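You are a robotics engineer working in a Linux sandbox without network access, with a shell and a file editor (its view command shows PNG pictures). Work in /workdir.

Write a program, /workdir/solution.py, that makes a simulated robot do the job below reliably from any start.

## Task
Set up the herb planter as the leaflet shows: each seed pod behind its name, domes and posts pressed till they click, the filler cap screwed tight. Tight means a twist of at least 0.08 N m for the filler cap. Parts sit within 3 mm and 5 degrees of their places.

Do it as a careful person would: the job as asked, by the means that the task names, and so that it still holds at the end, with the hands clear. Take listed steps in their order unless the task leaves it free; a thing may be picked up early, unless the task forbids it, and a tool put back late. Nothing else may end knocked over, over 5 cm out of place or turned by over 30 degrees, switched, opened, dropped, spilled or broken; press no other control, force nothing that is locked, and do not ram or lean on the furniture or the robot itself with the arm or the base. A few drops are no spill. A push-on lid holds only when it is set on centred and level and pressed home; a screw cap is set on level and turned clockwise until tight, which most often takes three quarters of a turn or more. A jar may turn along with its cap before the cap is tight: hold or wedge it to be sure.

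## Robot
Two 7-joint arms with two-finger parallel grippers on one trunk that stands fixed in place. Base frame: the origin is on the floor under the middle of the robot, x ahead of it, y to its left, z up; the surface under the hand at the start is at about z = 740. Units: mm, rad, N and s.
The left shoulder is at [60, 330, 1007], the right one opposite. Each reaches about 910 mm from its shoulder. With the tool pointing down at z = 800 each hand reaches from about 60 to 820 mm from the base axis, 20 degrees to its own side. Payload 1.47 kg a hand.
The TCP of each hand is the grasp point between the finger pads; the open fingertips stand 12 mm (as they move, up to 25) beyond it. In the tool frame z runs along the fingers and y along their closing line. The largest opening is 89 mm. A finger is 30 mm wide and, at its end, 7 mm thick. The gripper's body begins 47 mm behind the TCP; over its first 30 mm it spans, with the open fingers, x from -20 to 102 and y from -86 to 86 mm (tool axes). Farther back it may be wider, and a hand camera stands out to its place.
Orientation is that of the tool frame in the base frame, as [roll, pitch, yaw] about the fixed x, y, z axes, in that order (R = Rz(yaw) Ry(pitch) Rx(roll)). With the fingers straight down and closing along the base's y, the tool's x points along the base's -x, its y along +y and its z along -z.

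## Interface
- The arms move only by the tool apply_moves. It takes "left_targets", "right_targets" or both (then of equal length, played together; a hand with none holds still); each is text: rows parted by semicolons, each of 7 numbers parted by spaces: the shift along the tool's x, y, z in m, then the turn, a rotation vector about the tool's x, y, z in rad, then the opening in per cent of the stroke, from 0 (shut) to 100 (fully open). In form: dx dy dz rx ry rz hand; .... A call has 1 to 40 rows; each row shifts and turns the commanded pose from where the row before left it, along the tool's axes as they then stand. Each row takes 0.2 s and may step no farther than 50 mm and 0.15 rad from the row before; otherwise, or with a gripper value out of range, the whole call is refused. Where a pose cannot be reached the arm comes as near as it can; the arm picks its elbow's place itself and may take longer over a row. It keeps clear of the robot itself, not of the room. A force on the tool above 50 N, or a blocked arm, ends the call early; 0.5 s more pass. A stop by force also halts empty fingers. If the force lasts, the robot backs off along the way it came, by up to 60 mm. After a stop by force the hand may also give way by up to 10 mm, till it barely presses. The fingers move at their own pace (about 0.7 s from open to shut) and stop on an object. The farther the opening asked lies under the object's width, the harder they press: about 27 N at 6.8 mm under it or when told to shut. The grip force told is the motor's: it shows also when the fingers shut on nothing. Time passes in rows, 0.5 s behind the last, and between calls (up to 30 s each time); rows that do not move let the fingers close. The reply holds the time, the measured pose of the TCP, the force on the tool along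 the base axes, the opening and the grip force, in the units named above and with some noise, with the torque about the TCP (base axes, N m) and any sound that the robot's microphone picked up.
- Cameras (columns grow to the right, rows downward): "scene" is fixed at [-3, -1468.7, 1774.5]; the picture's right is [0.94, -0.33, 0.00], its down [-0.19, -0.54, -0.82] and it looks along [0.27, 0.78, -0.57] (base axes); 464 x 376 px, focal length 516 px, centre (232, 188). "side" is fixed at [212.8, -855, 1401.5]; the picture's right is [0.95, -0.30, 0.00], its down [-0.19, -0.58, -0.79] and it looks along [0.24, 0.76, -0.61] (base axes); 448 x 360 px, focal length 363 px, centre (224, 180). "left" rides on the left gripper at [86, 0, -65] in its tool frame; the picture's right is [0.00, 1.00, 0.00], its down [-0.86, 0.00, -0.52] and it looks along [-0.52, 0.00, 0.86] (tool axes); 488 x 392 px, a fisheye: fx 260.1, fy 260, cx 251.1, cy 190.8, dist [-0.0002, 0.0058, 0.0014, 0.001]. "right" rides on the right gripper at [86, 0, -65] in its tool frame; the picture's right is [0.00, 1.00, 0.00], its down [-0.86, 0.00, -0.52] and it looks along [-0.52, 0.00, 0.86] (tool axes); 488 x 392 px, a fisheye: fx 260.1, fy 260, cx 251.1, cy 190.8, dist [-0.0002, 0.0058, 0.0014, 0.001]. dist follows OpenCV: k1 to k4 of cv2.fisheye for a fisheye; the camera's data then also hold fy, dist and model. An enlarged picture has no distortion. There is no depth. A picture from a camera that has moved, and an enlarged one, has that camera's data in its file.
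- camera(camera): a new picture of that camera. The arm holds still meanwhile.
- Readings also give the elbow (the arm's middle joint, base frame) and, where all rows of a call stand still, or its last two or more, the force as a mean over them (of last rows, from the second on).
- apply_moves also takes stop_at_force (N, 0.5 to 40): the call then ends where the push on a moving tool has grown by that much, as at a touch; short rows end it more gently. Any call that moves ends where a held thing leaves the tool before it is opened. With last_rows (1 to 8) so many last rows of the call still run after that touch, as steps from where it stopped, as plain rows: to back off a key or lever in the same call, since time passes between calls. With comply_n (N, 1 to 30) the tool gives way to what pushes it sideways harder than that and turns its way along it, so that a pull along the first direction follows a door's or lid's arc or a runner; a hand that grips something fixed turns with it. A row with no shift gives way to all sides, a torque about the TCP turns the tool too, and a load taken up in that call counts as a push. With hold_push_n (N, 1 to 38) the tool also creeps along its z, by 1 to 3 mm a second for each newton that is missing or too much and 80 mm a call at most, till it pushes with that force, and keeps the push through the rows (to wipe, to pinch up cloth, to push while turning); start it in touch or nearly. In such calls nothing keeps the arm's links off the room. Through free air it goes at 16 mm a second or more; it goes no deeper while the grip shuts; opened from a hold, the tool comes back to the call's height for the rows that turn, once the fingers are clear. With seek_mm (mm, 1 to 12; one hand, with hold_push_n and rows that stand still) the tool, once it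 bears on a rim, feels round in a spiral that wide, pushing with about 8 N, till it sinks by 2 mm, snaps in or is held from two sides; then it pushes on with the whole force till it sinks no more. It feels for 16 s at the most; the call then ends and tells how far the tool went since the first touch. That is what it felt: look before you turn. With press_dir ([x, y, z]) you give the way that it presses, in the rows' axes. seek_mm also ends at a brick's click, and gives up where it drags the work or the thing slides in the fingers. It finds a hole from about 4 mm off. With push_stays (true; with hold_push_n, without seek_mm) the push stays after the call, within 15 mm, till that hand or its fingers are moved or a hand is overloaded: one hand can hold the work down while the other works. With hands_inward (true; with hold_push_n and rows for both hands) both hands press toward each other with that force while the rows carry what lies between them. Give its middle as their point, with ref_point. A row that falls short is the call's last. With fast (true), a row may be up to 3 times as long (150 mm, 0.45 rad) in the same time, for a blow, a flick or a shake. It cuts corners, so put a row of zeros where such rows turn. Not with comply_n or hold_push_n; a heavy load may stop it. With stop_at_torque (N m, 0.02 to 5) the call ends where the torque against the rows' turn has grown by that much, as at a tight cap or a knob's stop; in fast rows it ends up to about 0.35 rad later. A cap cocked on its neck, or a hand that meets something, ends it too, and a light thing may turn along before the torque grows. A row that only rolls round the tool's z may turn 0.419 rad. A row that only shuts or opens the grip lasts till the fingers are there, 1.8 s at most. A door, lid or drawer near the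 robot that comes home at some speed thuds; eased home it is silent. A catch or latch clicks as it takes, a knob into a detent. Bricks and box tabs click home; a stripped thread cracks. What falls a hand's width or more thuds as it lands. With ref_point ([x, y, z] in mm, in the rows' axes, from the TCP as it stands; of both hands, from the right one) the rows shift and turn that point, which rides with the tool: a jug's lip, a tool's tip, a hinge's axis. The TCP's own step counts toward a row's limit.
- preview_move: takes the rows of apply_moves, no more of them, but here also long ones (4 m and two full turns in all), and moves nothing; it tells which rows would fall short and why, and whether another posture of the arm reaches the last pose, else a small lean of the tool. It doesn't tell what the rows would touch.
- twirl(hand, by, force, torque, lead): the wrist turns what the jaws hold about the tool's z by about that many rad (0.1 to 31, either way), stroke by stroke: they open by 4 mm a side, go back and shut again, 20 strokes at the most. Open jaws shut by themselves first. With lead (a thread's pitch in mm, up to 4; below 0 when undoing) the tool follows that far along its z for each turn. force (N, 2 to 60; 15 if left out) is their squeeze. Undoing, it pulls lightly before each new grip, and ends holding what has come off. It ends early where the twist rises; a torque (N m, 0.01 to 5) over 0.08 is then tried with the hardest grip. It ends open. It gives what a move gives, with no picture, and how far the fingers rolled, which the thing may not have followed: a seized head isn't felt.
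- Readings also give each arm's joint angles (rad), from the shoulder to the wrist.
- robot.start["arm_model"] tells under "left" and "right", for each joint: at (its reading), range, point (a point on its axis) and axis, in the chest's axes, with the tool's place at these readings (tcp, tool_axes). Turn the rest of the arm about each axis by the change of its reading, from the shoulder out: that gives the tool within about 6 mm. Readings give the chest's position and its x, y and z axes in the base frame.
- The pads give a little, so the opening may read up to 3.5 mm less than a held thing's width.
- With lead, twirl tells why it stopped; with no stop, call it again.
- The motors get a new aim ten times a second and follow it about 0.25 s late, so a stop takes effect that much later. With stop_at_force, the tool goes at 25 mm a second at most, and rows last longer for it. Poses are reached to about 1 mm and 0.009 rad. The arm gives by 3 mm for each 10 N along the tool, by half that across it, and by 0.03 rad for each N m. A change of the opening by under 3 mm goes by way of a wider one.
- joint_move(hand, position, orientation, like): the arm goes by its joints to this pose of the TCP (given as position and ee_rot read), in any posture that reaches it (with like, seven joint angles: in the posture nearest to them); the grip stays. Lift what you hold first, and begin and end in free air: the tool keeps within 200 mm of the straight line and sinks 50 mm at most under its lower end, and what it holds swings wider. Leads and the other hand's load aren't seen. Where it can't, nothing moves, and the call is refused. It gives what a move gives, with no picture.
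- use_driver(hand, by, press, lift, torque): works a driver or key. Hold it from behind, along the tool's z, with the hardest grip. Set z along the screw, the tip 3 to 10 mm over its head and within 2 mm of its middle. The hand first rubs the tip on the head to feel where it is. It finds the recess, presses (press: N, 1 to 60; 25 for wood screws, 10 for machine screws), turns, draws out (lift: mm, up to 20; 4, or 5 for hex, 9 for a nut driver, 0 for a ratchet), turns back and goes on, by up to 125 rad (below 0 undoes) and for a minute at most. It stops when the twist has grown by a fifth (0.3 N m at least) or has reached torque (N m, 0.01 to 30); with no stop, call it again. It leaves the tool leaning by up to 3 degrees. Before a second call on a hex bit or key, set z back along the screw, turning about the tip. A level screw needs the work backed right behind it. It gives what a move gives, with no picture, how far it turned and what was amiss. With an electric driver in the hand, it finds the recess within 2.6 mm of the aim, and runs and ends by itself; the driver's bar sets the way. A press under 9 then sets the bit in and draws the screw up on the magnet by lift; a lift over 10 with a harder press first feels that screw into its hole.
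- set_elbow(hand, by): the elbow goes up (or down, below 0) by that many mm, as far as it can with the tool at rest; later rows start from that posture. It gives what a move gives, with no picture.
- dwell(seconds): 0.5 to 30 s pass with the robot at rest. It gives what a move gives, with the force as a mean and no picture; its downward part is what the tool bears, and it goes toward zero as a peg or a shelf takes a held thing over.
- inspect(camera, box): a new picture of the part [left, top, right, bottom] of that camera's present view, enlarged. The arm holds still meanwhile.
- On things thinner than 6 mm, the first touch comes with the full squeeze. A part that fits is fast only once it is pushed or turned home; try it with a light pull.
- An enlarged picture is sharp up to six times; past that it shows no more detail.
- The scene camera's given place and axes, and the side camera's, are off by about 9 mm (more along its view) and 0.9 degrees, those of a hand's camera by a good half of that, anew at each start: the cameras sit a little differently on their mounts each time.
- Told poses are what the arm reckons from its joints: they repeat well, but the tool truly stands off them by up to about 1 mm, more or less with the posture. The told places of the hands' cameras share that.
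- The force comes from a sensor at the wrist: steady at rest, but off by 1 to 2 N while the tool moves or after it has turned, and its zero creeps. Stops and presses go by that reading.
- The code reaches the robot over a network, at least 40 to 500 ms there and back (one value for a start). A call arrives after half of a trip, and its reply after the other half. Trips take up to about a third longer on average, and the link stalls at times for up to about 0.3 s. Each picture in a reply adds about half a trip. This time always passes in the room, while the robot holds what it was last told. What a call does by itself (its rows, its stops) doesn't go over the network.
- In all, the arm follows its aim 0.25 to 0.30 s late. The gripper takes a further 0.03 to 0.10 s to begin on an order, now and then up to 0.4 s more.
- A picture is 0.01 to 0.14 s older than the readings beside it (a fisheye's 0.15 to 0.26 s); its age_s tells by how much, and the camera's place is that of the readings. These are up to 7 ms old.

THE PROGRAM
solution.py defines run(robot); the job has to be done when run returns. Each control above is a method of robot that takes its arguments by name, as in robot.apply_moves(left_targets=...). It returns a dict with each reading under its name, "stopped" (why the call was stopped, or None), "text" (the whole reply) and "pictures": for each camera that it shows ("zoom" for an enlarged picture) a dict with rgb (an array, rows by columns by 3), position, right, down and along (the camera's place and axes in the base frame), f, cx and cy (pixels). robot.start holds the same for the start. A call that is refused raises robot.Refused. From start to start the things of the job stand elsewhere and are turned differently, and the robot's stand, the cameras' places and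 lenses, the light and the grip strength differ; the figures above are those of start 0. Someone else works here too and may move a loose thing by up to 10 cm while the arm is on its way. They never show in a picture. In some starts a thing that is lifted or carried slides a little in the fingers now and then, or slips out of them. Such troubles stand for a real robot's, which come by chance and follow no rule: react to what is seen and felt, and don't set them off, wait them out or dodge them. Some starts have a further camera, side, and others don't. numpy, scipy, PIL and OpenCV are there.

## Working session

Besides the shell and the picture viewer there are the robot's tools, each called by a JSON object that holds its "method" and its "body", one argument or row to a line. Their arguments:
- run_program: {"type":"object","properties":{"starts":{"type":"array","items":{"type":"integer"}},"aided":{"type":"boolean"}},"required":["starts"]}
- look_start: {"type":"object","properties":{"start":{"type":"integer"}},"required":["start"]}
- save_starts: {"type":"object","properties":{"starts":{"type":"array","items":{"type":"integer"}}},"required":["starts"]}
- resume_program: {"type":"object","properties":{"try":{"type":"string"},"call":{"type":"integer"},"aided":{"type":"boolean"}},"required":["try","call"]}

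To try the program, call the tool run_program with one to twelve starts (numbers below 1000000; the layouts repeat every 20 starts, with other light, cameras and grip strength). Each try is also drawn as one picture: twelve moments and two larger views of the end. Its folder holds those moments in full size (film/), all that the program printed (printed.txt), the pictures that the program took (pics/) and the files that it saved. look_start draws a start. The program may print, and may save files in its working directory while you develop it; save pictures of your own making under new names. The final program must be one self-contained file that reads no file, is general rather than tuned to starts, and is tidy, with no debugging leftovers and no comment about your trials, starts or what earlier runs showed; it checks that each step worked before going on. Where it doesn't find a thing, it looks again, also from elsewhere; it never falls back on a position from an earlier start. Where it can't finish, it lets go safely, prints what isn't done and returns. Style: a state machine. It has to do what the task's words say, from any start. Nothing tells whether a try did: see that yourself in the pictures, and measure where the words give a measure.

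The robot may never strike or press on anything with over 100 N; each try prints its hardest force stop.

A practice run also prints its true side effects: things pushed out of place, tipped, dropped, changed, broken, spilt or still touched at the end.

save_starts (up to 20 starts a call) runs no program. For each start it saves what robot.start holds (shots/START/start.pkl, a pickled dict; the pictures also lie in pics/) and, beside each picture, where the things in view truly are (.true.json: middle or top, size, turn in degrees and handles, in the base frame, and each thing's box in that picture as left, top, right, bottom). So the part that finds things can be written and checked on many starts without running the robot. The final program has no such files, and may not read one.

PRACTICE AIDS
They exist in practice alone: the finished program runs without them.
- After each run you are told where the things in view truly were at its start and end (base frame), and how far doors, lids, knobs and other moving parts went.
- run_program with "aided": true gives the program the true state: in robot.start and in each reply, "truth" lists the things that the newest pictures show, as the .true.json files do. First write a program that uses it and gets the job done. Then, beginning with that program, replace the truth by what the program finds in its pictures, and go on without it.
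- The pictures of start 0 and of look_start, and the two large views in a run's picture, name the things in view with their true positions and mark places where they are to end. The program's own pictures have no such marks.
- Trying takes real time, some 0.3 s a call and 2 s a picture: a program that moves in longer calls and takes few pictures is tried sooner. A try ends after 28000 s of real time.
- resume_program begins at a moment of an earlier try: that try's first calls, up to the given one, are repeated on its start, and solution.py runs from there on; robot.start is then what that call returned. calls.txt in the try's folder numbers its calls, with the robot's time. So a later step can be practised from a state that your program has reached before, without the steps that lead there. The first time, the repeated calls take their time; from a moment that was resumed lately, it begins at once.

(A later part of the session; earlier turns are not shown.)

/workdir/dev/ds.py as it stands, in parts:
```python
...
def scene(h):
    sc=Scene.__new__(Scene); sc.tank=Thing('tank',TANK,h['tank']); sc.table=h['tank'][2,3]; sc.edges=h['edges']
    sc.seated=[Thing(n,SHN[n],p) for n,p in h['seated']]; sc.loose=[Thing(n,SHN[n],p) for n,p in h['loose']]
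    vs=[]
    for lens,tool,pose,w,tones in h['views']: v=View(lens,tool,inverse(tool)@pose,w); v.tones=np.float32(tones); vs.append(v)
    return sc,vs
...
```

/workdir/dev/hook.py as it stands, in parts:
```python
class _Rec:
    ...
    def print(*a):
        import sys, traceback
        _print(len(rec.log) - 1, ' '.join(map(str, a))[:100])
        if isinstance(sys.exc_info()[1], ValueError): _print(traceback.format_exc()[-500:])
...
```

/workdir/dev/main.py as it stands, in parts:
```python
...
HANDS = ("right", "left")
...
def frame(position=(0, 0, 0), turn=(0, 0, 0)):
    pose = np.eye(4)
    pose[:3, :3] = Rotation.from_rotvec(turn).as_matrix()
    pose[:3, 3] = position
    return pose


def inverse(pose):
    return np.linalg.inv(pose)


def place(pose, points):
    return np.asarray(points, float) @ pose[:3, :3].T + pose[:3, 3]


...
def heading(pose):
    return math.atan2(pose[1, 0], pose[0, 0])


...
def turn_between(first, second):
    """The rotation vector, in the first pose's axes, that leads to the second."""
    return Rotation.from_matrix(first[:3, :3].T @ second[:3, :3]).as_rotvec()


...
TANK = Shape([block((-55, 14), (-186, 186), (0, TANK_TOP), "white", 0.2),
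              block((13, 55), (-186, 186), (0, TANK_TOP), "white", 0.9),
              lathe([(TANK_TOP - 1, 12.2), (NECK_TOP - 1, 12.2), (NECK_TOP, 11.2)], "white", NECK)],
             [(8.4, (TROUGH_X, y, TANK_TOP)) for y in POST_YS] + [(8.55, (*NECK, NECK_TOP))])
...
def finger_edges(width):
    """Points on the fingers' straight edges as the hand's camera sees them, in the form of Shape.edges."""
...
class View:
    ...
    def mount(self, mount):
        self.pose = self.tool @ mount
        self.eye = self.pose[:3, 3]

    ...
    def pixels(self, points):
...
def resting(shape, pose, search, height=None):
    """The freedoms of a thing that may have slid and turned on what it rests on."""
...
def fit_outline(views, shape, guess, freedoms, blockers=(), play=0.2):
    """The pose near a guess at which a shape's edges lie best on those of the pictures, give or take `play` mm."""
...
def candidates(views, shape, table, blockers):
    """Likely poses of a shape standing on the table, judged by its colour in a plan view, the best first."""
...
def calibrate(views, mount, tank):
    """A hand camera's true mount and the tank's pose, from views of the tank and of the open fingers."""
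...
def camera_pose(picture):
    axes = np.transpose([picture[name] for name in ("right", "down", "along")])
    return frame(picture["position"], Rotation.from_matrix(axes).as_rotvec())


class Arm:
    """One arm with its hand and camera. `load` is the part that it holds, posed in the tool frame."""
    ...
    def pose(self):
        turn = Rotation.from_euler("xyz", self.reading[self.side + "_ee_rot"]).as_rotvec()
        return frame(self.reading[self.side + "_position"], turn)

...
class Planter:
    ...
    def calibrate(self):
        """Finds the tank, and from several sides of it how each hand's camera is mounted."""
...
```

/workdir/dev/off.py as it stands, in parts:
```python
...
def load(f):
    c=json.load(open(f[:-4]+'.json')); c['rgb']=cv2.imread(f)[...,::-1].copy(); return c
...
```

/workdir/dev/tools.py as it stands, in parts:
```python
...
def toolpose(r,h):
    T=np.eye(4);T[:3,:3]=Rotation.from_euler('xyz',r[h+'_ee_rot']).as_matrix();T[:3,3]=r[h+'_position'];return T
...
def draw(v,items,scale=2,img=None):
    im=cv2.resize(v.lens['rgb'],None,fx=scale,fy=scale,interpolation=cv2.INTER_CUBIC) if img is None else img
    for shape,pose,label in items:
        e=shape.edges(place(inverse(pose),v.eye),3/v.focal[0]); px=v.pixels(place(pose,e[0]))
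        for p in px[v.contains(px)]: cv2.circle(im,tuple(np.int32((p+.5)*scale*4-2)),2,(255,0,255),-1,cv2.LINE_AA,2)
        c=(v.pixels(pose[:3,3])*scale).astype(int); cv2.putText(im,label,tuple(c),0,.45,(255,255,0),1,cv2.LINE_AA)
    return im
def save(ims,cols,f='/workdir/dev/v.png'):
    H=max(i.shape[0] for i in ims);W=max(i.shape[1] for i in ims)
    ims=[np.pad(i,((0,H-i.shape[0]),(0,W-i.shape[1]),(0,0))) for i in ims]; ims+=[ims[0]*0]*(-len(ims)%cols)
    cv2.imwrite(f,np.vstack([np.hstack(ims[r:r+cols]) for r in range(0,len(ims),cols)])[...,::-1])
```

```bash
cd /workdir/dev; cat src/b_vision.py
```

```text
# ---------------------------------------------------------------- vision

WORK_XS, WORK_YS = (150.0, 960.0), (-760.0, 720.0)
TO_TONE = np.array([[1 / 3, 1 / 3, 1 / 3], [1.2, -1.2, 0], [0, -1.2, 1.2]], np.float32).T


def soft_step(value):
    return 0.5 + 0.5 * np.tanh(value)


def unlikeness(tones, colour):
    """How far tones lie from a colour in any light that it may have."""
    *rgb, dimmest, brightest = COLOURS[colour]
    tone = np.float32(rgb) @ TO_TONE
    light = np.clip(tones @ tone / (tone @ tone), dimmest, brightest)
    return np.linalg.norm(tones - light[..., None] * tone, axis=-1)


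def likeness(tones, colour):
    """From 0 to 1: whether tones show a colour rather than the table, in light or in shade."""
    if colour == "clear":
        tint = (tones[..., 2] - 0.5 * tones[..., 1]) / np.maximum(tones[..., 0], 0.5)
        return (soft_step((tint - 0.05) / 0.03) * soft_step((0.3 - tint) / 0.05)
                * soft_step((tones[..., 0] - 1.0) / 0.12) * soft_step((tones[..., 1] + 0.25) / 0.05))
    from_table = np.linalg.norm(tones - np.clip(tones[..., :1], 0.6, 1.3) * np.float32(X), axis=-1)
    from_colour = unlikeness(tones, colour)
    strength = np.linalg.norm((np.float32(COLOURS[colour][:3]) @ TO_TONE)[1:])
    return soft_step((from_table - from_colour) / 0.05) * soft_step((0.08 + 0.3 * strength - from_colour) / 0.05)


def is_bare(tones):
    """Whether tones show the table."""
    return (np.linalg.norm(tones[..., 1:], axis=-1) < 0.07 * tones[..., 0]) & (np.abs(tones[..., 0] - 1.05) < 0.45)


class View:
    """A picture with its camera's pose. Tones are brightness and two tints, relative to the table's colour."""

    def __init__(self, picture, tool, mount, width):
        self.lens = picture
        self.tool, self.width = tool, width
        self.fisheye = picture.get("model") == "fisheye"
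        self.focal = np.array([picture["f"], picture.get("fy", picture["f"])])
        self.centre = np.array([picture["cx"], picture["cy"]]) - 0.5
        self.rgb = picture["rgb"].astype(np.float32)
        self.size = np.array(self.rgb.shape[1::-1])
        self.tones = None
        pieces = gripper_shape(round(width)).pieces
        self.hand = Thing("hand", Shape(pieces[:1] + pieces[4:]), tool)
        self.mount(mount)

    def mount(self, mount):
        self.pose = self.tool @ mount
        self.eye = self.pose[:3, 3]

    def balance(self, table_colour):
        self.tones = (self.rgb / np.float32(table_colour)) @ TO_TONE

    def pixels(self, points):
        seen = (points - self.eye) @ self.pose[:3, :3]
        across, depth = seen[..., :2], seen[..., 2:]
        if not self.fisheye:
            return self.centre + self.focal * across / np.maximum(depth, 1e-3)
        radius = np.linalg.norm(across, axis=-1, keepdims=True) + 1e-9
        angle = np.arctan2(radius, depth)
        bent = angle * np.polyval([*self.lens["dist"][::-1], 1], angle ** 2)
        return self.centre + self.focal * across * bent / radius

    def contains(self, pixels, border=3):
        inside = ((pixels > border) & (pixels < self.size - 1 - border)).all(-1)
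        return inside & (np.linalg.norm((pixels - self.centre) / self.focal, axis=-1) < 1.05) if self.fisheye else inside

    def sample(self, image, pixels):
        grid = np.float32(pixels).reshape(pixels.shape[0], -1, 2)
        values = cv2.remap(image, grid, None, cv2.INTER_CUBIC, borderMode=cv2.BORDER_REPLICATE)
        return values.reshape(pixels.shape[:-1] + image.shape[2:])

    def sees(self, points, blockers=()):
        """Whether points lie in the picture with neither the hand nor one of the blockers before them."""
        seen = self.contains(self.pixels(points))
        things = (self.hand, *blockers)
        towards = np.array([thing.middle for thing in things]) - self.eye
        nearest = (towards ** 2).sum(1) - ((unit(points - self.eye) @ towards.T) ** 2).max(0, initial=0)
        for thing in (thing for thing, gap in zip(things, nearest) if gap < thing.shape.radius ** 2):
            back = inverse(thing.pose)
            for piece in thing.shape.pieces:
                seen[seen] = piece.entry(place(back, self.eye), place(back, points[seen])) > 0.995
        return seen


class Edges:
    """Edge points of a model, and how well the picture shows an edge at each offset across them."""

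    def __init__(self, view, edges, pose, reach, blockers=None):
        points, tangents, outward, colours = edges
        points, tangents, outward = place(pose, points), tangents @ pose[:3, :3].T, outward @ pose[:3, :3].T
        size = np.linalg.norm(points - view.eye, axis=1) / view.focal[0]
        seen = view.contains(view.pixels(points))
        if blockers is not None:
            beside = [points + side * size[:, None] * outward for side in (-2, 2)]
            seen &= view.sees(np.vstack(beside), blockers).reshape(2, -1).all(0)
        self.view, self.points, self.size = view, points[seen], size[seen]
        if len(self.points) < 8:
            return
        self.pixels = view.pixels(self.points)
        along = unit(view.pixels(self.points + 0.1 * tangents[seen]) - self.pixels)
        across = view.pixels(self.points + 0.1 * outward[seen]) - self.pixels
        self.normals = unit(across - along * (across * along).sum(1, keepdims=True))
        offsets = np.arange(-reach - 3, reach + 3.1, 0.5)
        grid = (self.pixels[:, None, None] + offsets[:, None, None] * self.normals[:, None, None]
                + np.arange(-2, 3)[:, None] * along[:, None, None])
        tones = view.sample(view.tones, grid).mean(2)
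        inner, outer = tones[:, 1:-11], tones[:, 11:-1]
        self.offsets = offsets[6:-6]
        self.slope = np.linalg.norm(tones[:, 8:-4] - tones[:, 4:-8], axis=-1)
        self.score = np.zeros_like(self.slope)
        for colour in np.unique(colours[seen]):
            rows = colours[seen] == colour
            within, without = unlikeness(inner[rows], colour), unlikeness(outer[rows], colour)
            gate = soft_step((without - within) / 0.05 + 0.4)
            if colour != "clear":
                gate *= 0.3 + 0.7 * soft_step((0.3 - within) / 0.1)
            self.score[rows] = gate * self.slope[rows] ** 2 / (self.slope[rows] ** 2 + 0.12 ** 2)

    def nearest(self, spread):
        """For each point the offset of its likeliest edge, and how much that counts."""
        before, here, after = self.slope[:, :-2], self.slope[:, 1:-1], self.slope[:, 2:]
        merit = self.score[:, 1:-1] * ((here >= before) & (here > after))
        best = (merit * here ** 0.5 / (1 + (self.offsets[1:-1] / spread) ** 2)).argmax(1)
        before, here, after, merit = (a[np.arange(len(best)), best] for a in (before, here, after, merit))
        fine = 0.25 * (before - after) / np.minimum(before - 2 * here + after, -1e-6)
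        return self.offsets[1:-1][best] + np.clip(fine, -0.5, 0.5), np.where(merit > 0.12, merit, 0)


@dataclass
class Freedom:
    """A way that a thing may lie off a guess: along a direction, or about it; how far to search; how far at most."""
    direction: np.ndarray
    search: float = 0.0
    sigma: float = 100.0
    pivot: np.ndarray = None

    def motion(self, amount):
        if self.pivot is None:
            return frame(self.direction * amount)
        return turned(np.eye(4), self.direction * amount, self.pivot)

    def effect(self, edges):
        """Pixels across each edge for a unit of this motion."""
        moved = place(self.motion(1e-4), edges.points)
        return ((edges.view.pixels(moved) - edges.pixels) * edges.normals).sum(1) / 1e-4


def resting(shape, pose, search, height=None):
    """The freedoms of a thing that may have slid and turned on what it rests on."""
    freedoms = [Freedom(X, search), Freedom(Y, search)]
    if not shape.round or 0.1 < tilt(pose) < 3.0:
        freedoms.append(Freedom(Z, 0.7 * search / shape.radius, 1.0, place(pose, shape.middle)))
    if height is not None:
        freedoms.append(Freedom(Z, 0.0, height))
    return freedoms


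def tumbling(shape, pose, search):
    """The freedoms of a thing that may lie any way."""
    turns = [Freedom(axis, search / shape.radius, 1.0, place(pose, shape.middle)) for axis in pose[:3, :3].T]
    return [Freedom(axis, search) for axis in (X, Y, Z)] + (turns[:2] if shape.round else turns)


@dataclass
class Fit:
    pose: np.ndarray
    quality: float = 0.0
    count: int = 0

    @property
    def support(self):
        """How many more edge points the pictures bear out than not."""
        return self.count * (2 * self.quality - 1)


def fit_outline(views, shape, guess, freedoms, blockers=(), play=0.2):
    """The pose near a guess at which a shape's edges lie best on those of the pictures, give or take `play` mm."""
    amounts = np.zeros(len(freedoms))
    stiffness = np.diag([freedom.sigma ** -2 for freedom in freedoms])

    def posed():
        pose = guess
        for freedom, amount in zip(freedoms[::-1], amounts[::-1]):
            pose = freedom.motion(amount) @ pose
        return pose

    def traced(reach):
        pose, found = posed(), []
        for view in views:
            eye = place(inverse(pose), view.eye)
            extent = 2 * shape.radius / np.linalg.norm(eye - shape.middle)
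            grain = np.clip(extent / 90, 2 / view.focal[0], 4.5 / view.focal[0])
            edges = Edges(view, shape.edges(eye, grain), pose, reach(view), blockers)
            if len(edges.points) >= 8:
                found.append((edges, np.stack([freedom.effect(edges) for freedom in freedoms], 1)))
        if not found:
            raise Trouble("too little of it is in view")
        return found

    try:
        spans = np.array([freedom.search for freedom in freedoms])
        for stage in range(3 if spans.any() else 0):
            reach = max(np.linalg.norm(effect * spans, axis=1).max() for _, effect in traced(lambda view: 1))
            found = traced(lambda view: min(int(reach) + 2, 80))
            effects = np.abs(np.vstack([effect for _, effect in found]))
            most = int(6000 ** (1 / np.count_nonzero(spans))) // 2
            counts = np.minimum(np.ceil(spans * np.percentile(effects, 90, axis=0)), most).astype(int)
            trials = np.array(list(itertools.product(*(np.linspace(-s, s, 2 * n + 1) for s, n in zip(spans, counts)))))
            blur = 1 + int(2 * (spans / np.maximum(counts, 1) * effects.mean(0)).max())
            total = np.zeros(len(trials))
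            for edges, effect in found:
                score = cv2.dilate(edges.score, np.ones((1, blur | 1)))
                column = np.rint(2 * (trials @ effect.T - edges.offsets[0])).astype(int)
                total += score[np.arange(len(score)), np.clip(column, 0, score.shape[1] - 1)].sum(1)
            amounts += trials[(total * (1 - 0.03 * ((trials / (spans + 1e-9)) ** 2).sum(1))).argmax()]
            if stage and blur <= 3:
                break
            spans = 0.3 * spans
        for spread in (2.5, 1.5, 1.0):
            found = traced(lambda view: int(2 + spread * (1 if view.fisheye else 8 * play)))
            effect = np.vstack([effect for _, effect in found])
            offset, merit = np.hstack([edges.nearest(spread if edges.view.fisheye else 5 * play * spread) for edges, _ in found])
            slack = np.hstack([np.hypot(0.45, play / edges.size) for edges, _ in found])
            step = np.zeros(len(freedoms))
            for _ in range(6):
                miss = (offset - effect @ step) / slack
                weight = merit / (1 + (miss / spread) ** 2) ** 2 / (3 * slack) ** 2
                normal = effect.T * weight @ effect + stiffness
                step = np.linalg.solve(normal, effect.T * weight @ offset - stiffness @ amounts)
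            amounts += step
    except Trouble:
        return Fit(guess)
    quality = np.mean(np.minimum(merit / 0.35, 1) * (np.abs(miss) < 1.7))
    return Fit(posed(), quality, len(miss))


def plan_grid(step, heights):
    return np.stack(np.meshgrid(np.arange(*WORK_XS, step), np.arange(*WORK_YS, step), heights, indexing="ij"), -1)


def candidates(views, shape, table, blockers):
    """Likely poses of a shape standing on the table, judged by its colour in a plan view, the best first."""
    piece = shape.pieces[0]
    back, left = shape.high[:2]
    step = 2.5 if shape.round else 5.0
    height = 0 if shape is LEAFLET else piece.points[:, 2].max() - (12 if shape is DOME else 4 if shape.round else 0)
    grid = plan_grid(step, [table + height])[:, :, 0]
    coarse = grid[2::4, 2::4]
    evidence = np.zeros((*grid.shape[:2], 3), np.float32)
    for view in views:
        weight = view.sees(coarse.reshape(-1, 3), blockers).reshape(coarse.shape[:2])
        weight = np.float32(weight * (300 / np.linalg.norm(coarse - view.eye, axis=-1)) ** 4)
        weight = cv2.resize(weight, grid.shape[1::-1], interpolation=cv2.INTER_NEAREST)
        tones = cv2.GaussianBlur(view.tones, (0, 0), 1.0)
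        layers = np.dstack([likeness(tones, piece.colour), is_bare(tones), np.ones(tones.shape[:2])])
        evidence += weight[..., None] * view.sample(np.float32(layers), view.pixels(grid))
    shown, bare, seen = (evidence[..., layer] / (evidence[..., 2] + 1e-6) for layer in range(3))
    bare_around, seen_around = (cv2.blur(image, (int((130 + 2 * left) / step),) * 2) for image in (bare, seen))
    reach = int(math.hypot(back, left) / step) + 7
    u, v = np.meshgrid(*[np.arange(-reach, reach + 1) * step] * 2, indexing="ij")
    yaws = [0.0] if shape.round else np.radians(np.arange(*{TANK: (-180, 180), LEAFLET: (-60, 61)}.get(shape, (0, 180)), 5))
    scores = []
    for yaw in yaws:
        x, y = u * math.cos(yaw) + v * math.sin(yaw), v * math.cos(yaw) - u * math.sin(yaw)
        if shape.round:
            outside = np.hypot(x, y) - (back if shape is not POT else 21)
        elif shape is LEAFLET:
            outside = np.maximum.reduce([-x, np.abs(y) - left, np.where(x > 70, np.inf, -np.inf)])
        else:
            outside = np.maximum(np.abs(x) - back, np.abs(y) - left)
        body, around = outside < -1, (outside > 3) & (outside < (12 if shape.round else 22))
        if shape is TANK:
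            body &= (np.abs(x - TROUGH_X) > 32) | (np.abs(y) > 157)
        if shape is DECK:
            holes = np.hypot(x, (y + 30) % 60 - 30) < 15
            body, around = body & ~holes, around | (body & holes)
        cover, rim, body_seen, rim_seen = (cv2.filter2D(image, -1, np.float32(mask) / mask.sum())
                                           for image in (shown, seen) for mask in (body, around))
        scores.append(cover / np.maximum(body_seen, 0.75) - 0.8 * rim / np.maximum(rim_seen, 0.5))
    scores = np.array(scores)
    best = scores.max(0) * (bare_around > 0.15 * seen_around)
    while best.max() > 0.2:
        i, j = np.unravel_index(best.argmax(), best.shape)
        yield frame((*grid[i, j, :2], table), Z * yaws[scores[:, i, j].argmax()])
        best[np.linalg.norm(grid - grid[i, j], axis=-1) < (1.3 * back if shape.round else 50)] = 0


def bareness(views, points, things):
    """For each point of a grid, the share of the pictures that show the table there, of those that can see it."""
    seen = np.array([view.sees(points.reshape(-1, 3), things).reshape(points.shape[:-1]) for view in views])
    bare = np.array([view.sample(np.float32(is_bare(view.tones)), view.pixels(points)) for view in views])
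    return np.float32((seen * bare).sum(0) / (seen.sum(0) + 0.1))


def table_edges(views, height):
    """The lines that bound the table, as rows (a, b, c) with a x + b y + c < 0 inside."""
    grid = plan_grid(10.0, [height])
    bare = cv2.morphologyEx(np.uint8(bareness(views, grid, ())[..., 0] > 0.55), cv2.MORPH_OPEN, np.ones((5, 5)))
    if not bare.any():
        raise Trouble("the table cannot be made out")
    return ConvexHull(grid[bare > 0][:, 0, :2]).equations


def overhang(edges, points):
    """How far each point lies beyond the table's edges; below zero within them."""
    return (points[:, :2] @ edges[:, :2].T + edges[:, 2]).max(1)


def presence(views, points, colour, things, edges):
    """For each point of a grid, how well the pictures agree on something of a colour there that is not yet known.

    What is seen against a known thing counts little, and nothing if that thing may look the same.
    """
    tone = np.float32([COLOURS[colour][:3]]) @ TO_TONE
    holes = [Thing("holes", thing.shape.shadows, thing.pose) for thing in things if thing.shape.holes]
    alike = [thing for thing in (*things, *holes)
             if thing.shape is LEAFLET or any(unlikeness(tone, piece.colour) < 0.1 for piece in thing.shape.pieces)]
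    shown = np.array([view.sample(np.float32(likeness(cv2.GaussianBlur(view.tones, (0, 0), 0.8), colour)),
                                  view.pixels(points)) for view in views])
    likely = shown.sum(0) > 0.8
    likely[likely] = overhang(edges, points[likely]) < 15
    spots, total, weight = points[likely], 0.2, 1.0
    for view, values in zip(views, shown):
        beyond = view.eye + 2 * (spots - view.eye)
        telling = view.sees(spots, [thing for thing in things if thing.shape is not DOME]) * view.sees(beyond, alike)
        if colour in ("metal", "slate"):
            telling = telling * np.where(view.sees(beyond, things), 1.0, 0.15)
        total, weight = total + telling * values[likely], weight + telling
    result = np.zeros(likely.shape, np.float32)
    result[likely] = total / weight
    return result


def rough_poses(views, shape, spot, table, things, edges):
    """Poses near a spot in which a shape lies well within what the pictures show of its colours."""
    random = np.random.default_rng(0)
    reach = 1.3 * shape.radius + 22
    step = min(5.0, reach / 20)
    low = np.maximum(spot - reach, (-np.inf, -np.inf, table - 0.01))
    grid = np.stack(np.meshgrid(*(np.arange(a, b, step) for a, b in zip(low, spot + reach)), indexing="ij"), -1)
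    maps = {colour: presence(views, grid, colour, things, edges) for colour in {piece.colour for piece in shape.pieces}}
    probes = []
    for piece in shape.pieces:
        first, second = random.choice(piece.points, (2, 120 // len(shape.pieces)))
        volume = maps[piece.colour] + 0.5 * np.max(list(maps.values()), 0)
        probes.append((volume, first + random.beta(0.4, 0.4, (len(first), 1)) * (second - first) - shape.middle))
    halo = random.choice(shape.surface, 60) - shape.middle
    halo += 14 * unit((halo / (shape.high - shape.low)) ** 3)
    probes.append((-0.5 * len(shape.pieces) * np.max(list(maps.values()), 0), halo))
    swarms, size, kept = 24, 120, 12
    middles = spot + random.normal(0, shape.radius * np.array([0.35, 0.35, 0.1]), (swarms * size, 3))
    turns = Rotation.from_quat(random.normal(size=(20 * len(middles), 4)))
    heights = np.abs(turns.as_matrix()[:, 2]) @ (shape.high - shape.low)
    turns = turns[np.sort(np.argsort(heights ** 3 * random.random(len(heights)))[:len(middles)])]
    for spread in (0, *np.geomspace(0.25 * shape.radius, 0.5, 25)):
        scatter = spread * random.random((len(middles), 1)) * (np.arange(len(middles))[:, None] % size >= kept)
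        middles = middles + scatter * random.normal(size=middles.shape)
        turns = Rotation.from_rotvec(1.5 * scatter / shape.radius * random.normal(size=middles.shape)) * turns
        middles[:, 2] = np.maximum(middles[:, 2], table - (turns.as_matrix()[:, 2] @ (shape.points - shape.middle).T).min(1))
        scores = sum(map_coordinates(volume, ((turns.as_matrix() @ points.T).transpose(1, 0, 2)
                                              + (middles - low).T[..., None]) / step, order=1).mean(1)
                     for volume, points in probes)
        best = np.argsort(-scores.reshape(swarms, size))[:, :kept] + size * np.arange(swarms)[:, None]
        best = np.tile(best, size // kept).ravel()
        middles, turns, scores = middles[best], turns[best], scores[best]
    found = [frame(middles[best], turns[best].as_rotvec()) for best in size * np.argsort(-scores[::size])]
    level = [frame(found[0][:3, 3], Z * heading(found[0]))]
    if shape.radius < 80:
        middle = found[0][:3, 3] if shape.height < 2 * shape.high[0] else np.median(found, 0)[:3, 3]
        level += [frame(middle, Z * yaw) @ frame(turn=Y * math.pi / 2) for yaw in np.arange(7) * math.pi / 7]
    poses = []
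    for middle, flip in itertools.product(level + found, (0, math.pi)):
        pose = middle @ frame(turn=flip * Y) @ frame(-shape.middle)
        if all(pose[:3, 2] @ other[:3, 2] < 0.93 or np.linalg.norm(place(pose - other, shape.middle)) > 10 for other in poses):
            poses.append(pose)
    return poses[:2 * len(level) + 10]


def lid_is_up(views, pose):
    """Whether a dome's lid is at the end that its pose says: the lid is bluer and brighter than the open end."""
    def sheen(height):
        points = place(pose, np.vstack([ring(radius, (0, 0, height)) for radius in (8, 13, 17)]))
        return sum((view.sample(view.tones, view.pixels(points)[None]) @ (0.15, 0, 1)).mean() for view in views)

    return sheen(DOME.height - 2) > sheen(2)


def calibrate(views, mount, tank):
    """A hand camera's true mount and the tank's pose, from views of the tank and of the open fingers."""
    scale = np.array([1, 1, 1, 0.003, 0.003, 0.003, 1, 1, 1, 0.003])
    sigma = np.array([4, 4, 4, 4, 4, 4, 100, 100, 10, 100])
    state = np.zeros(10)

    def apply(values):
        change = values * scale
        for view in views:
            view.mount(mount @ frame(change[:3], change[3:6]))
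        return mount @ frame(change[:3], change[3:6]), tank @ frame(change[6:9], Z * change[9])

    def misses(values, sightings):
        pose = apply(values)[1]
        terms = [((edges.view.pixels(place(pose if on_tank else edges.view.tool, points)) - found)
                  * edges.normals).sum(1) * weight for edges, on_tank, points, found, weight in sightings]
        return np.concatenate(terms + [values / sigma * 0.3])

    for spread, with_fingers in ((3, False), (2, False), (1, False), (4, True), (1.5, True), (1, True)):
        pose, sightings = apply(state)[1], []
        for view in views:
            own = Fit(pose, 1.0) if with_fingers else fit_outline([view], TANK, pose, resting(TANK, pose, 12, 10.0))
            models = [(False, view.tool, Edges(view, finger_edges(view.width), view.tool, 6))] if with_fingers else []
            if own.quality > 0.3:
                outline = TANK.edges(place(inverse(own.pose), view.eye), 0.015)
                models.append((True, own.pose, Edges(view, outline, own.pose, 4, ())))
            for on_tank, at, edges in (model for model in models if len(model[2].points) >= 8):
                offset, merit = edges.nearest(1.5 if on_tank else spread)
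                sightings.append((edges, on_tank, place(inverse(at), edges.points),
                                  edges.pixels + offset[:, None] * edges.normals, np.sqrt(merit)))
        state = least_squares(misses, state, loss="cauchy", f_scale=0.5 * spread, args=(sightings,)).x
    ends = np.cumsum([len(sighting[2]) for sighting in sightings])
    terms = np.split(misses(state, sightings), ends)
    quality = min(np.mean((np.abs(term) < 1.0) & (sighting[4] > 0))
                  for term, sighting in zip(terms, sightings) if sighting[1])
    return *apply(state), quality
```

```bash
cd /workdir/dev; cat > sp.py <<'E'
# sp.py RUN n,n,n : saved pictures by number
import sys,glob,cv2,numpy as np
from tools import save
ims=[]
for n in sys.argv[2].split(','):
    f=sorted(glob.glob('/workdir/runs/%s/pics/%03d_*.png'%(sys.argv[1],int(n))))[0]
    im=cv2.imread(f)[...,::-1]; im=cv2.resize(im,(int(330*im.shape[1]/im.shape[0]),330),interpolation=cv2.INTER_AREA)[:,:410].copy()
    cv2.putText(im,f.split('/')[-1][:-4],(3,14),0,.5,(255,255,0),1,cv2.LINE_AA); ims.append(im)
save(ims,4)
E
ls /workdir/runs/029_start101/pics | grep png | sed -n 5,110p | sed 's/.png//' | tr '\n' ' '; OMP_NUM_THREADS=1 python sp.py 029_start101 6,9,11,16,23,26,28,33,40,51,53,61
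```

```text
004_right 006_right 009_right 011_right 014_right 016_right 019_right 023_left 026_left 028_left 031_left 033_left 036_left 040_zoom 043_zoom 045_zoom 048_zoom 051_zoom 053_zoom 056_zoom 058_zoom 061_zoom 068_right 071_right 073_right 075_right 080_left 083_left 085_left 087_left 091_zoom 093_zoom 096_zoom 098_zoom 1001_zoom 1003_zoom 1005_zoom 1007_zoom 1009_zoom 1011_zoom 1013_zoom 1015_zoom 1017_zoom 1019_zoom 101_zoom 1023_zoom 1025_zoom 1027_zoom 1029_zoom 1033_zoom 1035_zoom 1037_zoom 1039_zoom 1044_zoom 1046_zoom 1048_zoom 1050_zoom 1052_zoom 1058_left 105_zoom 1062_left 1064_left 1066_left 1069_right 1071_right 1073_right 1075_right 1078_zoom 1080_zoom 1082_zoom 1084_zoom 1087_zoom 1089_zoom 108_zoom 1091_zoom 1093_zoom 1096_zoom 1098_zoom 1100_zoom 1102_zoom 1106_zoom 110_zoom 1112_left 1114_left 1116_left 1118_left 1121_right 1123_right 1125_right 1127_right 1130_zoom 1132_zoom 1134_zoom 1136_zoom 113_zoom 1140_zoom 1142_zoom 1144_zoom 1146_zoom 1149_zoom 1151_zoom 1153_zoom 1155_zoom 1159_zoom 1161_zoom 1163_zoom 
```

View /workdir/dev/v.png

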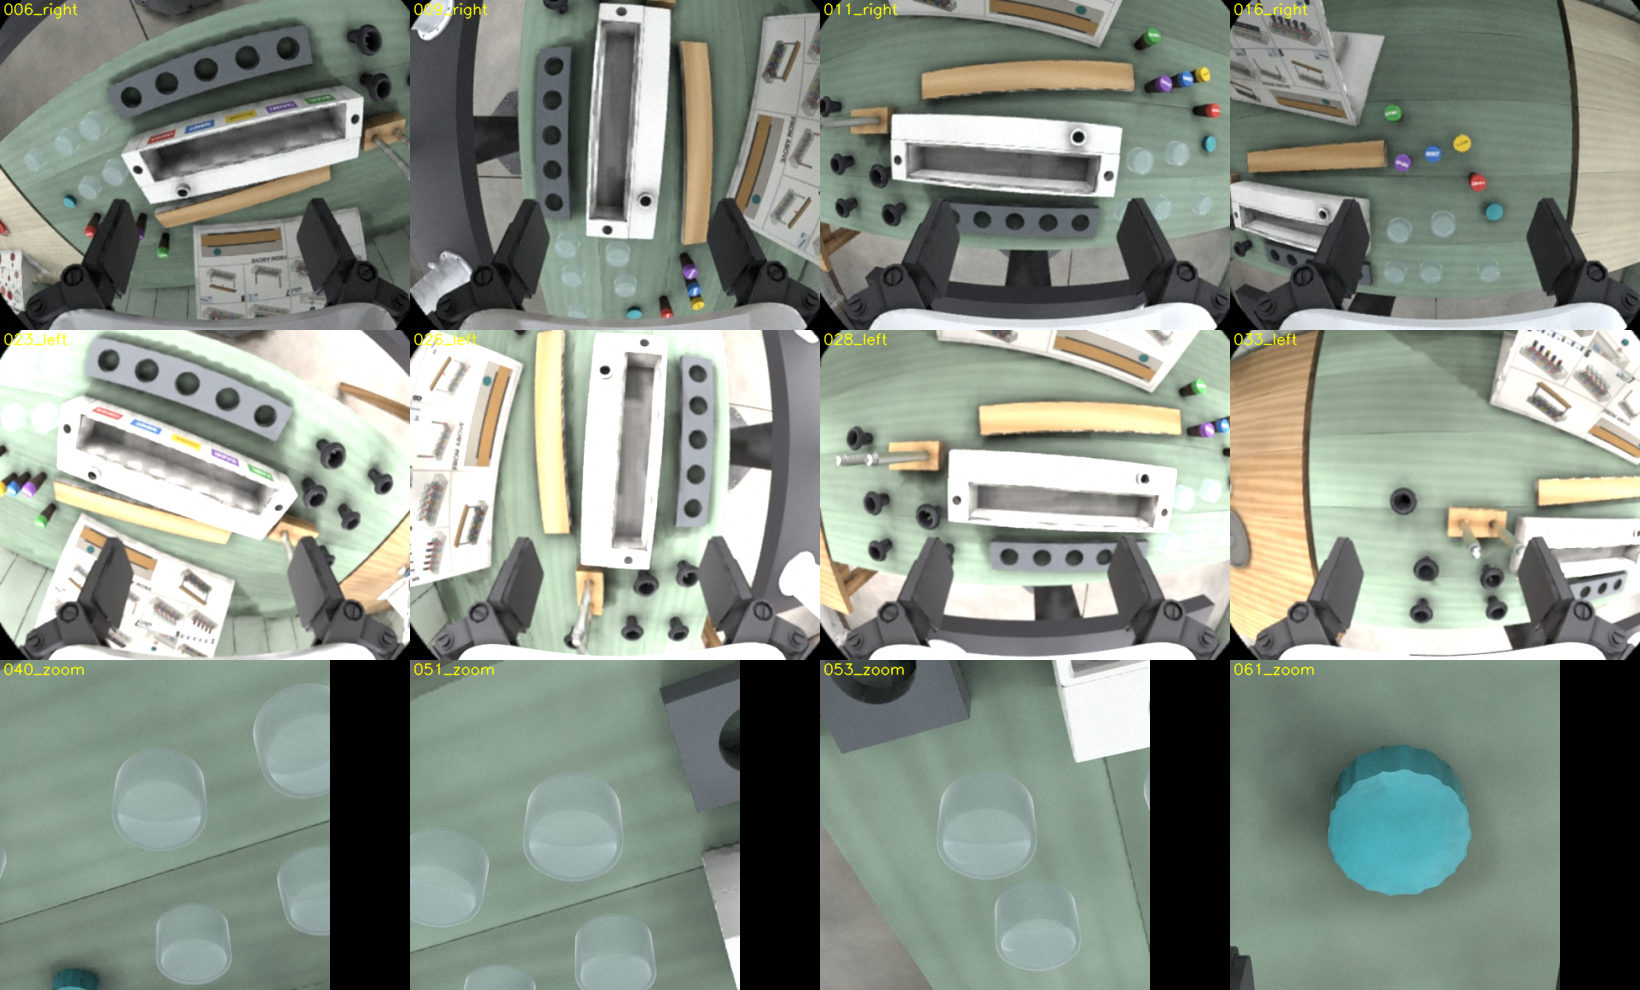

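{"method": "save_starts", "body": {
  "starts": [101]
}}

```text
shots/101: start.pkl, pics/000_scene.true.json, pics/000_right.true.json, pics/000_left.true.json, pics/000_side.true.json
```

```bash
cd /workdir/dev; cat > off101.py <<'E'
from tools import *
import types
RUN='/workdir/runs/029_start101/pics/'
start=pickle.load(open('/workdir/shots/101/start.pkl','rb'))
def pic(n):
    f=sorted(glob.glob(RUN+'%03d_*.png'%n))[0]; d=json.load(open(f[:-4]+'.json')); d['rgb']=cv2.imread(f)[...,::-1].copy(); return d
class Rob:
    Refused=KeyError
    def __init__(s): s.start=start; s.p=None
    def camera(s,camera): return {'pictures':{camera:s.p}}
def arms():
    R=Rob(); A={h:Arm(R,h) for h in HANDS}
    for a in A.values(): a.told=a.mount.copy()
    return R,A
def view(R,a,n,width=88.8,lenspose=None):
    R.p=pic(n); T=camera_pose(lenspose or R.p)@inverse(a.told)
    a.reading=dict(start); a.reading[a.side+'_position']=T[:3,3]; a.reading[a.side+'_ee_rot']=Rotation.from_matrix(T[:3,:3]).as_euler('xyz'); a.reading[a.side+'_gripper_width']=width
    return a.view()
if __name__=='__main__':
    R,A=arms(); v=view(R,A['right'],4)
    fits=[fit_outline([v],TANK,g,resting(TANK,g,14,10.)) for g in itertools.islice(candidates([v],TANK,740,()),3)]
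    tank=max(fits,key=lambda f:f.quality).pose; print(tank[:3,3])
    for h,ns in (('right',(6,9,11,14)),('left',(23,26,28,31))):
        a=A[h]; V=[view(R,a,n) for n in ns]
        m,tank,q=calibrate(V,a.mount,tank); d=inverse(a.told)@m
        print(h,'tank',tank[:3,3],np.degrees(heading(tank)),'q %.2f'%q,'mount',d[:3,3],1000*turn_between(a.told,m),'table colour',a.table_colour)
E
export OMP_NUM_THREADS=1; python off101.py; python - <<'E'
import json,glob
for f in glob.glob('/workdir/shots/101/pics/*scene.true.json'):
    for t in json.load(open(f))[:2] if isinstance(json.load(open(f)),list) else [json.load(open(f))]: print(str(t)[:400])
E
cat /workdir/runs/029_start101/pics/061_zoom.json
```

```text
[517.07  44.41 740.42]
right tank [518.66  38.16 740.79] -4.193627877441846 q 0.99 mount [-2.66  5.04  1.29] [ 6.68 -6.92  3.17] table colour [131.29 150.87 135.02]
left tank [520.9   38.68 745.99] -0.2717622533529217 q 0.79 mount [-4.11 -4.33  0.44] [-10.99  18.66 -62.93] table colour [195.66 211.11 185.21]
{'time_s': 0.0, 'things': [{'name': 'planter tank', 'centre': [520.0, 39.0, 775.0], 'size': [372.0, 110.0, 70.0], 'yaw': -94.0, 'tilt': 0, 'foot_top_z': [740.0, 810.0], 'box': [189, 152, 278, 257]}, {'name': 'planting deck', 'centre': [391.0, 18.0, 748.0], 'size': [308.0, 58.0, 16.0], 'yaw': -92.0, 'tilt': 0, 'foot_top_z': [740.0, 756.0], 'box': [164, 161, 228, 236]}, {'name': 'net pot', 'centre':
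{"position": [622.4, -416.4, 903.2], "right": [-0.2552, -0.9669, 0.0028], "down": [-0.8271, 0.2198, 0.5172], "along": [-0.5007, 0.1296, -0.8558], "f": 1068.5, "cx": 217.8, "cy": 295.7, "age_s": 0.218}
```

```bash
cd /workdir/dev; cat > t23.py <<'E'
from off101 import *
R,A=arms(); tank=frame((518.66,38.16,740.79),Z*np.radians(-4.19))
a=A['left']; V=[view(R,a,n) for n in (23,26,28,31)]
fo=main.fit_outline; ls=main.least_squares
def spy(V,sh,g,fr,*a,**k):
    f=fo(V,sh,g,fr,*a,**k); print('   fit q %.2f n %d'%(f.quality,f.count),f.pose[:3,3]-tank[:3,3],'%.1f'%np.degrees(heading(f.pose)-heading(tank))); return f
def spy2(*a,**k):
    r=ls(*a,**k); print('state',r.x,r.nfev,r.cost); return r
main.fit_outline=spy; main.least_squares=spy2
m,t,q=calibrate(V,a.mount,tank); print(q)
for v in V: v.mount(m)
ims=[]
for v in V:
    im=draw(v,[(TANK,t,'')],scale=2); p=finger_edges(v.width)[0]
    for x in v.pixels(place(v.tool,p)): cv2.circle(im,tuple(np.int32((x+.5)*8-2)),3,(255,0,0),-1,cv2.LINE_AA,2)
    ims.append(cv2.resize(im,None,fx=.75,fy=.75,interpolation=cv2.INTER_AREA))
save(ims,2)
E
OMP_NUM_THREADS=1 python t23.py
```

```text
   fit q 0.92 n 237 [ 0.21 -0.73  3.04] 0.2
   fit q 0.86 n 214 [0.23 0.24 7.33] 0.1
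   fit q 0.78 n 232 [-1.74  1.32  8.14] 0.2
   fit q 0.77 n 239 [-3.95  0.05  6.46] 0.2
state [ 0.21 -1.27  0.47 -0.39  1.96 -5.88 -0.7   0.72  3.9   7.11] 8 126.28521383344629
   fit q 0.94 n 237 [0.19 0.52 2.44] 1.4
   fit q 0.85 n 214 [-0.73 -0.55  6.76] 1.1
   fit q 0.79 n 237 [ 0.14 -1.01  7.64] 1.3
   fit q 0.77 n 239 [-0.69  0.62  5.82] 1.2
state [ 0.47 -1.51  0.59 -0.62  1.69 -6.29 -0.63  0.71  3.95  7.48] 6 103.2045512985152
   fit q 0.94 n 236 [0.3  0.39 2.41] 1.4
   fit q 0.85 n 214 [-0.67 -0.49  6.59] 1.2
   fit q 0.79 n 237 [ 0.18 -0.92  7.4 ] 1.3
   fit q 0.77 n 239 [-0.63  0.58  5.75] 1.3
state [ 1.44 -2.04  0.63 -1.3   0.6  -8.61 -0.22  0.6   4.66  9.69] 11 63.016534522989296
state [ -4.    -4.19   0.27  -3.31   6.23 -20.73   2.15   0.62   4.54  22.55] 9 318.4273221221088
state [ -4.07  -4.31   0.45  -3.56   6.21 -20.67   2.14   0.69   4.94  22.49] 5 191.42017537435353
state [ -4.11  -4.33   0.45  -3.66   6.22 -20.98   2.2    0.68   5.19  22.8 ] 6 128.5887966047456
0.7927461139896373
```

View /workdir/dev/v.png

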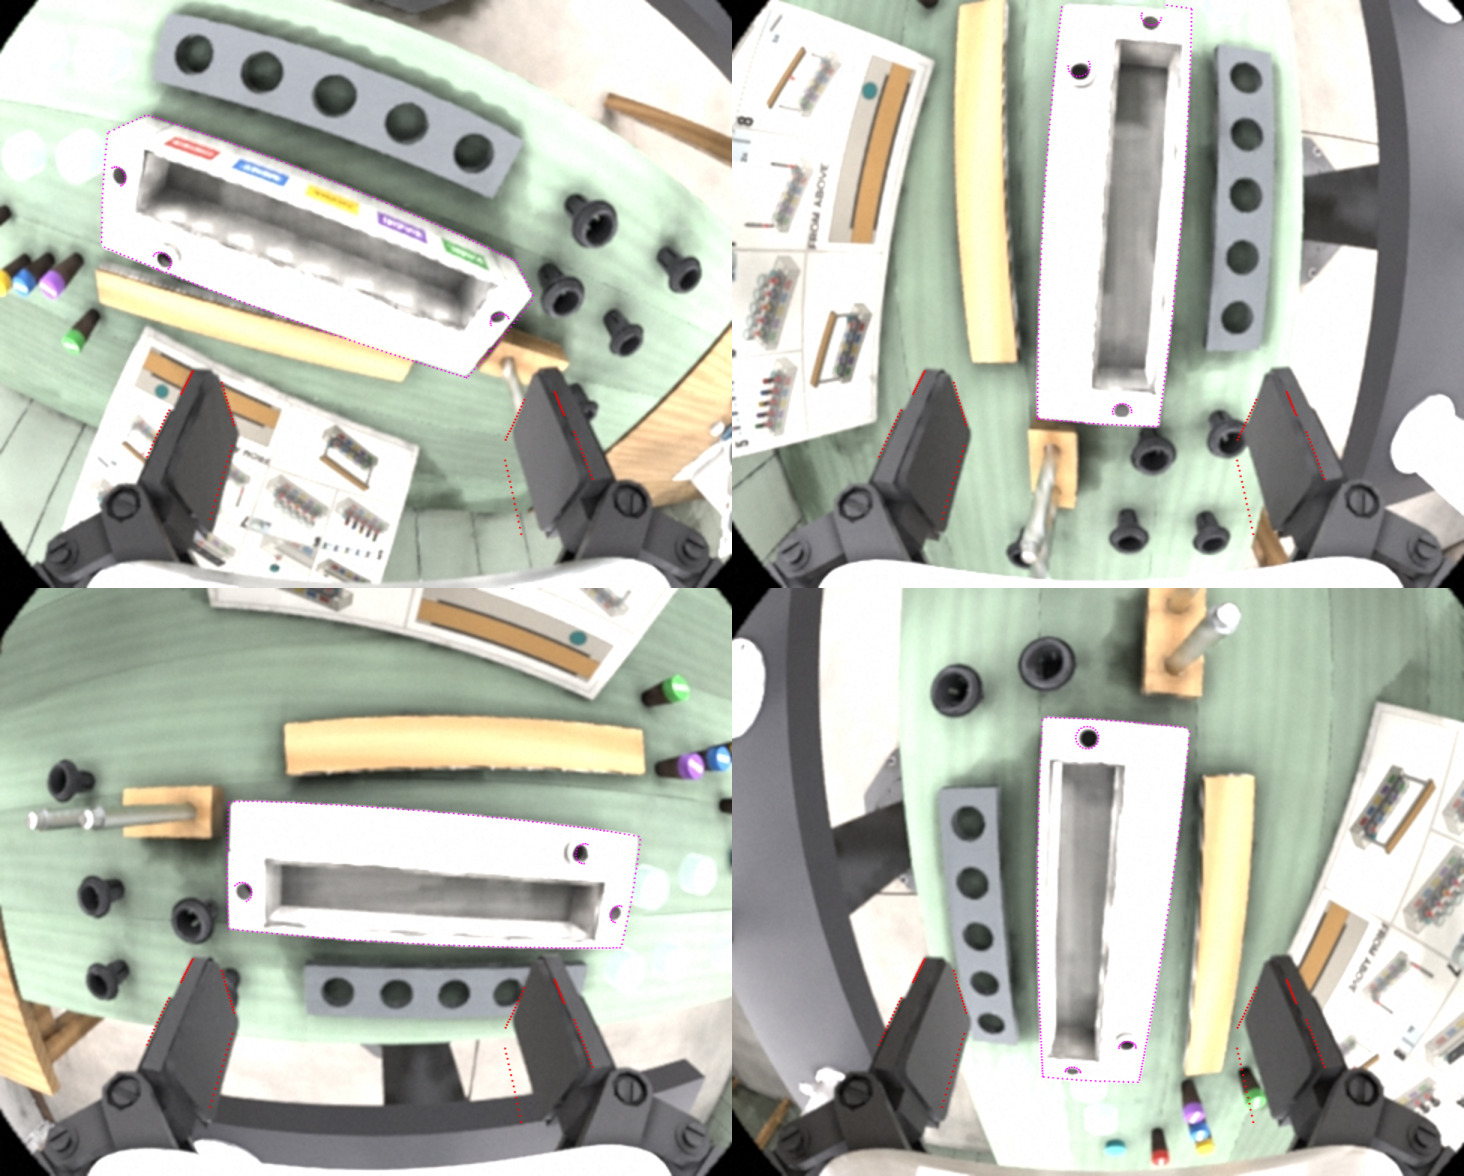

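```bash
cd /workdir/dev; cat > t24.py <<'E'
# collect the calibration pictures of logged runs
from replay import *
import off101
sets=[]; seen=set()
for f in sorted(glob.glob('/workdir/runs/*/log.pkl'),reverse=True):
    st=f.split('start')[1].split('/')[0]
    if st in seen or int(f.split('/')[3][:3])<18: continue
    seen.add(st)
    log=pickle.load(open(f,'rb'))[:34]; last={h:log[0][2] for h in HANDS}; P={h:[] for h in HANDS}
    for n,a,r in log[1:]:
        if isinstance(r,str): continue
        if n=='camera': h=a['camera']; P[h].append((r['pictures'][h],toolpose(last[h],h),last[h][h+'_gripper_width']))
        elif n!='inspect': last[a.get('hand') or ('left' if 'left_targets' in a else 'right')]=r
    s0=log[0][2]; told={h:inverse(toolpose(s0,h))@camera_pose(s0['pictures'][h]) for h in HANDS}
    sets.append((st,told,P['right'][:5],P['left'][:4])); del log
    if len(sets)==30: break
R,A=off101.arms()
g=lambda h,ns:[(off101.pic(n),camera_pose(off101.pic(n))@inverse(A[h].told),88.8) for n in ns]
sets.insert(0,('101',{h:A[h].told for h in HANDS},g('right',(4,6,9,11,14)),g('left',(23,26,28,31))))
pickle.dump(sets,open('calsets.pkl','wb')); print([s[0] for s in sets])
E
cat > t25.py <<'E'
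from tools import *
import types,time
def mk(told,items,state):
    V=[]
    for p,T,w in items:
        a=state; a.lens=p; a.mount=told; a.reading={a.side+'_position':T[:3,3],a.side+'_ee_rot':Rotation.from_matrix(T[:3,:3]).as_euler('xyz'),a.side+'_gripper_width':w}
        a.robot=types.SimpleNamespace(camera=lambda camera:{'pictures':{camera:p}},Refused=KeyError); V.append(a.view())
    return V
def arm(h): a=Arm.__new__(Arm); a.side=h; a.table=740.; a.table_colour=None; return a
def one(s,cal):
    st,told,r,l=s; Vr=mk(told['right'],r,arm('right')); Vl=mk(told['left'],l,arm('left')); v=Vr[0]
    fits=[fit_outline([v],TANK,g,resting(TANK,g,14,10.)) for g in itertools.islice(candidates([v],TANK,740,()),1)]
    tank=max(fits,key=lambda f:f.quality).pose; out=[]
    for h,V in (('right',Vr[1:]),('left',Vl)):
        m,tank,q=cal(V,told[h],tank); clip=np.mean([(v.rgb.min(-1)>250).mean() for v in V])
        out.append((tank.copy(),np.r_[(inverse(told[h])@m)[:3,3],1000*turn_between(told[h],m)],q,clip,getattr(main,'LAST',None)))
    return out
if __name__=='__main__':
    sets=pickle.load(open('calsets.pkl','rb')); a,b=map(int,sys.argv[2].split(':')); res={}
    for s in sets[a:b]:
        o=res[s[0]]=one(s,calibrate)
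        print(s[0],'z %.1f %.1f'%(o[0][0][2,3],o[1][0][2,3]),'dxy',(o[1][0]-o[0][0])[:2,3].round(1),'dh %.0f'%(1000*(heading(o[1][0])-heading(o[0][0]))),'q %.2f %.2f'%(o[0][2],o[1][2]),'clip %.2f %.2f'%(o[0][3],o[1][3]),*(x[4] for x in o if x[4] is not None),flush=True)
    pickle.dump(res,open('cal_%s_%d.pkl'%(sys.argv[1],a),'wb'))
E
export OMP_NUM_THREADS=1; time python t24.py; (python t25.py old 0:16 > a.log 2>&1 &  python t25.py old 16:31 > b.log 2>&1; wait); cat a.log b.log
```

```text
['101', '85', '91', '90', '89', '88', '87', '86', '84', '83', '82', '81', '80', '79', '78', '77', '76', '75', '74', '73', '72', '71', '70', '69', '68', '67', '66', '65', '64', '63', '62']
101 z 740.8 746.0 dxy [2.2 0.5] dh 68 q 0.99 0.79 clip 0.02 0.19
85 z 740.2 740.5 dxy [-0.3  0.1] dh -0 q 0.97 0.95 clip 0.00 0.03
91 z 740.3 740.0 dxy [-0.4  0.3] dh 1 q 0.99 0.97 clip 0.00 0.04
90 z 740.4 740.1 dxy [-0.  1.] dh 0 q 0.95 0.98 clip 0.00 0.00
89 z 739.6 740.5 dxy [0.3 0.2] dh -3 q 0.97 0.93 clip 0.00 0.00
88 z 740.2 740.4 dxy [-0.   1.2] dh 1 q 0.99 0.97 clip 0.00 0.00
87 z 740.4 740.2 dxy [-0.6 -0.1] dh -2 q 0.99 0.99 clip 0.00 0.00
86 z 740.0 739.9 dxy [-0.   0.6] dh -2 q 0.97 0.99 clip 0.00 0.00
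84 z 740.1 740.3 dxy [0.7 1.4] dh 6 q 0.96 0.99 clip 0.04 0.00
83 z 741.4 740.6 dxy [ 0.  -0.4] dh -3 q 0.97 0.95 clip 0.00 0.00
82 z 740.2 740.5 dxy [-0.2  0.2] dh 0 q 0.98 0.98 clip 0.00 0.00
81 z 741.3 740.0 dxy [0.5 0.3] dh -2 q 0.98 0.97 clip 0.00 0.00
80 z 740.3 740.4 dxy [-0.3 -0.1] dh -1 q 0.98 0.98 clip 0.00 0.00
79 z 740.8 740.7 dxy [-0.2 -0.1] dh -2 q 0.99 0.98 clip 0.00 0.00
78 z 740.1 740.8 dxy [-0.1 -1. ] dh -5 q 1.00 0.99 clip 0.00 0.01
77 z 740.5 740.5 dxy [ 0.1 -0.5] dh -1 q 1.00 0.97 clip 0.00 0.00
76 z 740.3 740.7 dxy [-0.3  0.6] dh -3 q 0.96 0.97 clip 0.00 0.00
75 z 740.4 740.2 dxy [0.2 0.5] dh 1 q 0.95 0.99 clip 0.03 0.01
74 z 740.3 740.4 dxy [-0.1  0. ] dh 2 q 0.98 0.96 clip 0.00 0.00
73 z 740.6 741.2 dxy [ 1.5 -0.7] dh 1 q 0.95 0.97 clip 0.04 0.00
72 z 739.7 741.6 dxy [0.5 0.4] dh -4 q 0.99 0.94 clip 0.01 0.00
71 z 739.9 740.2 dxy [-0.3 -1.2] dh -1 q 0.99 0.97 clip 0.02 0.01
70 z 740.9 740.7 dxy [0.5 1. ] dh -2 q 0.97 0.96 clip 0.01 0.00
69 z 740.0 743.9 dxy [ 1.2 -0.6] dh 12 q 0.98 0.63 clip 0.00 0.00
68 z 741.3 739.6 dxy [0.4 1. ] dh -1 q 0.98 0.98 clip 0.03 0.00
67 z 740.4 741.0 dxy [0.4 0.4] dh 1 q 1.00 0.94 clip 0.00 0.00
66 z 741.1 740.1 dxy [-0.9  0.3] dh 1 q 0.95 0.99 clip 0.00 0.00
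65 z 740.8 740.0 dxy [-0.4 -0.9] dh -2 q 0.99 0.98 clip 0.00 0.00
64 z 740.1 740.4 dxy [0.8 0.2] dh 0 q 0.99 0.99 clip 0.00 0.00
63 z 740.6 740.7 dxy [0.8 0.7] dh -1 q 0.98 0.96 clip 0.00 0.00
62 z 741.1 743.1 dxy [-0.3 -2.2] dh -2 q 0.97 0.96 clip 0.02 0.00
real	0m5.965s
user	0m1.750s
sys	0m3.624s
```

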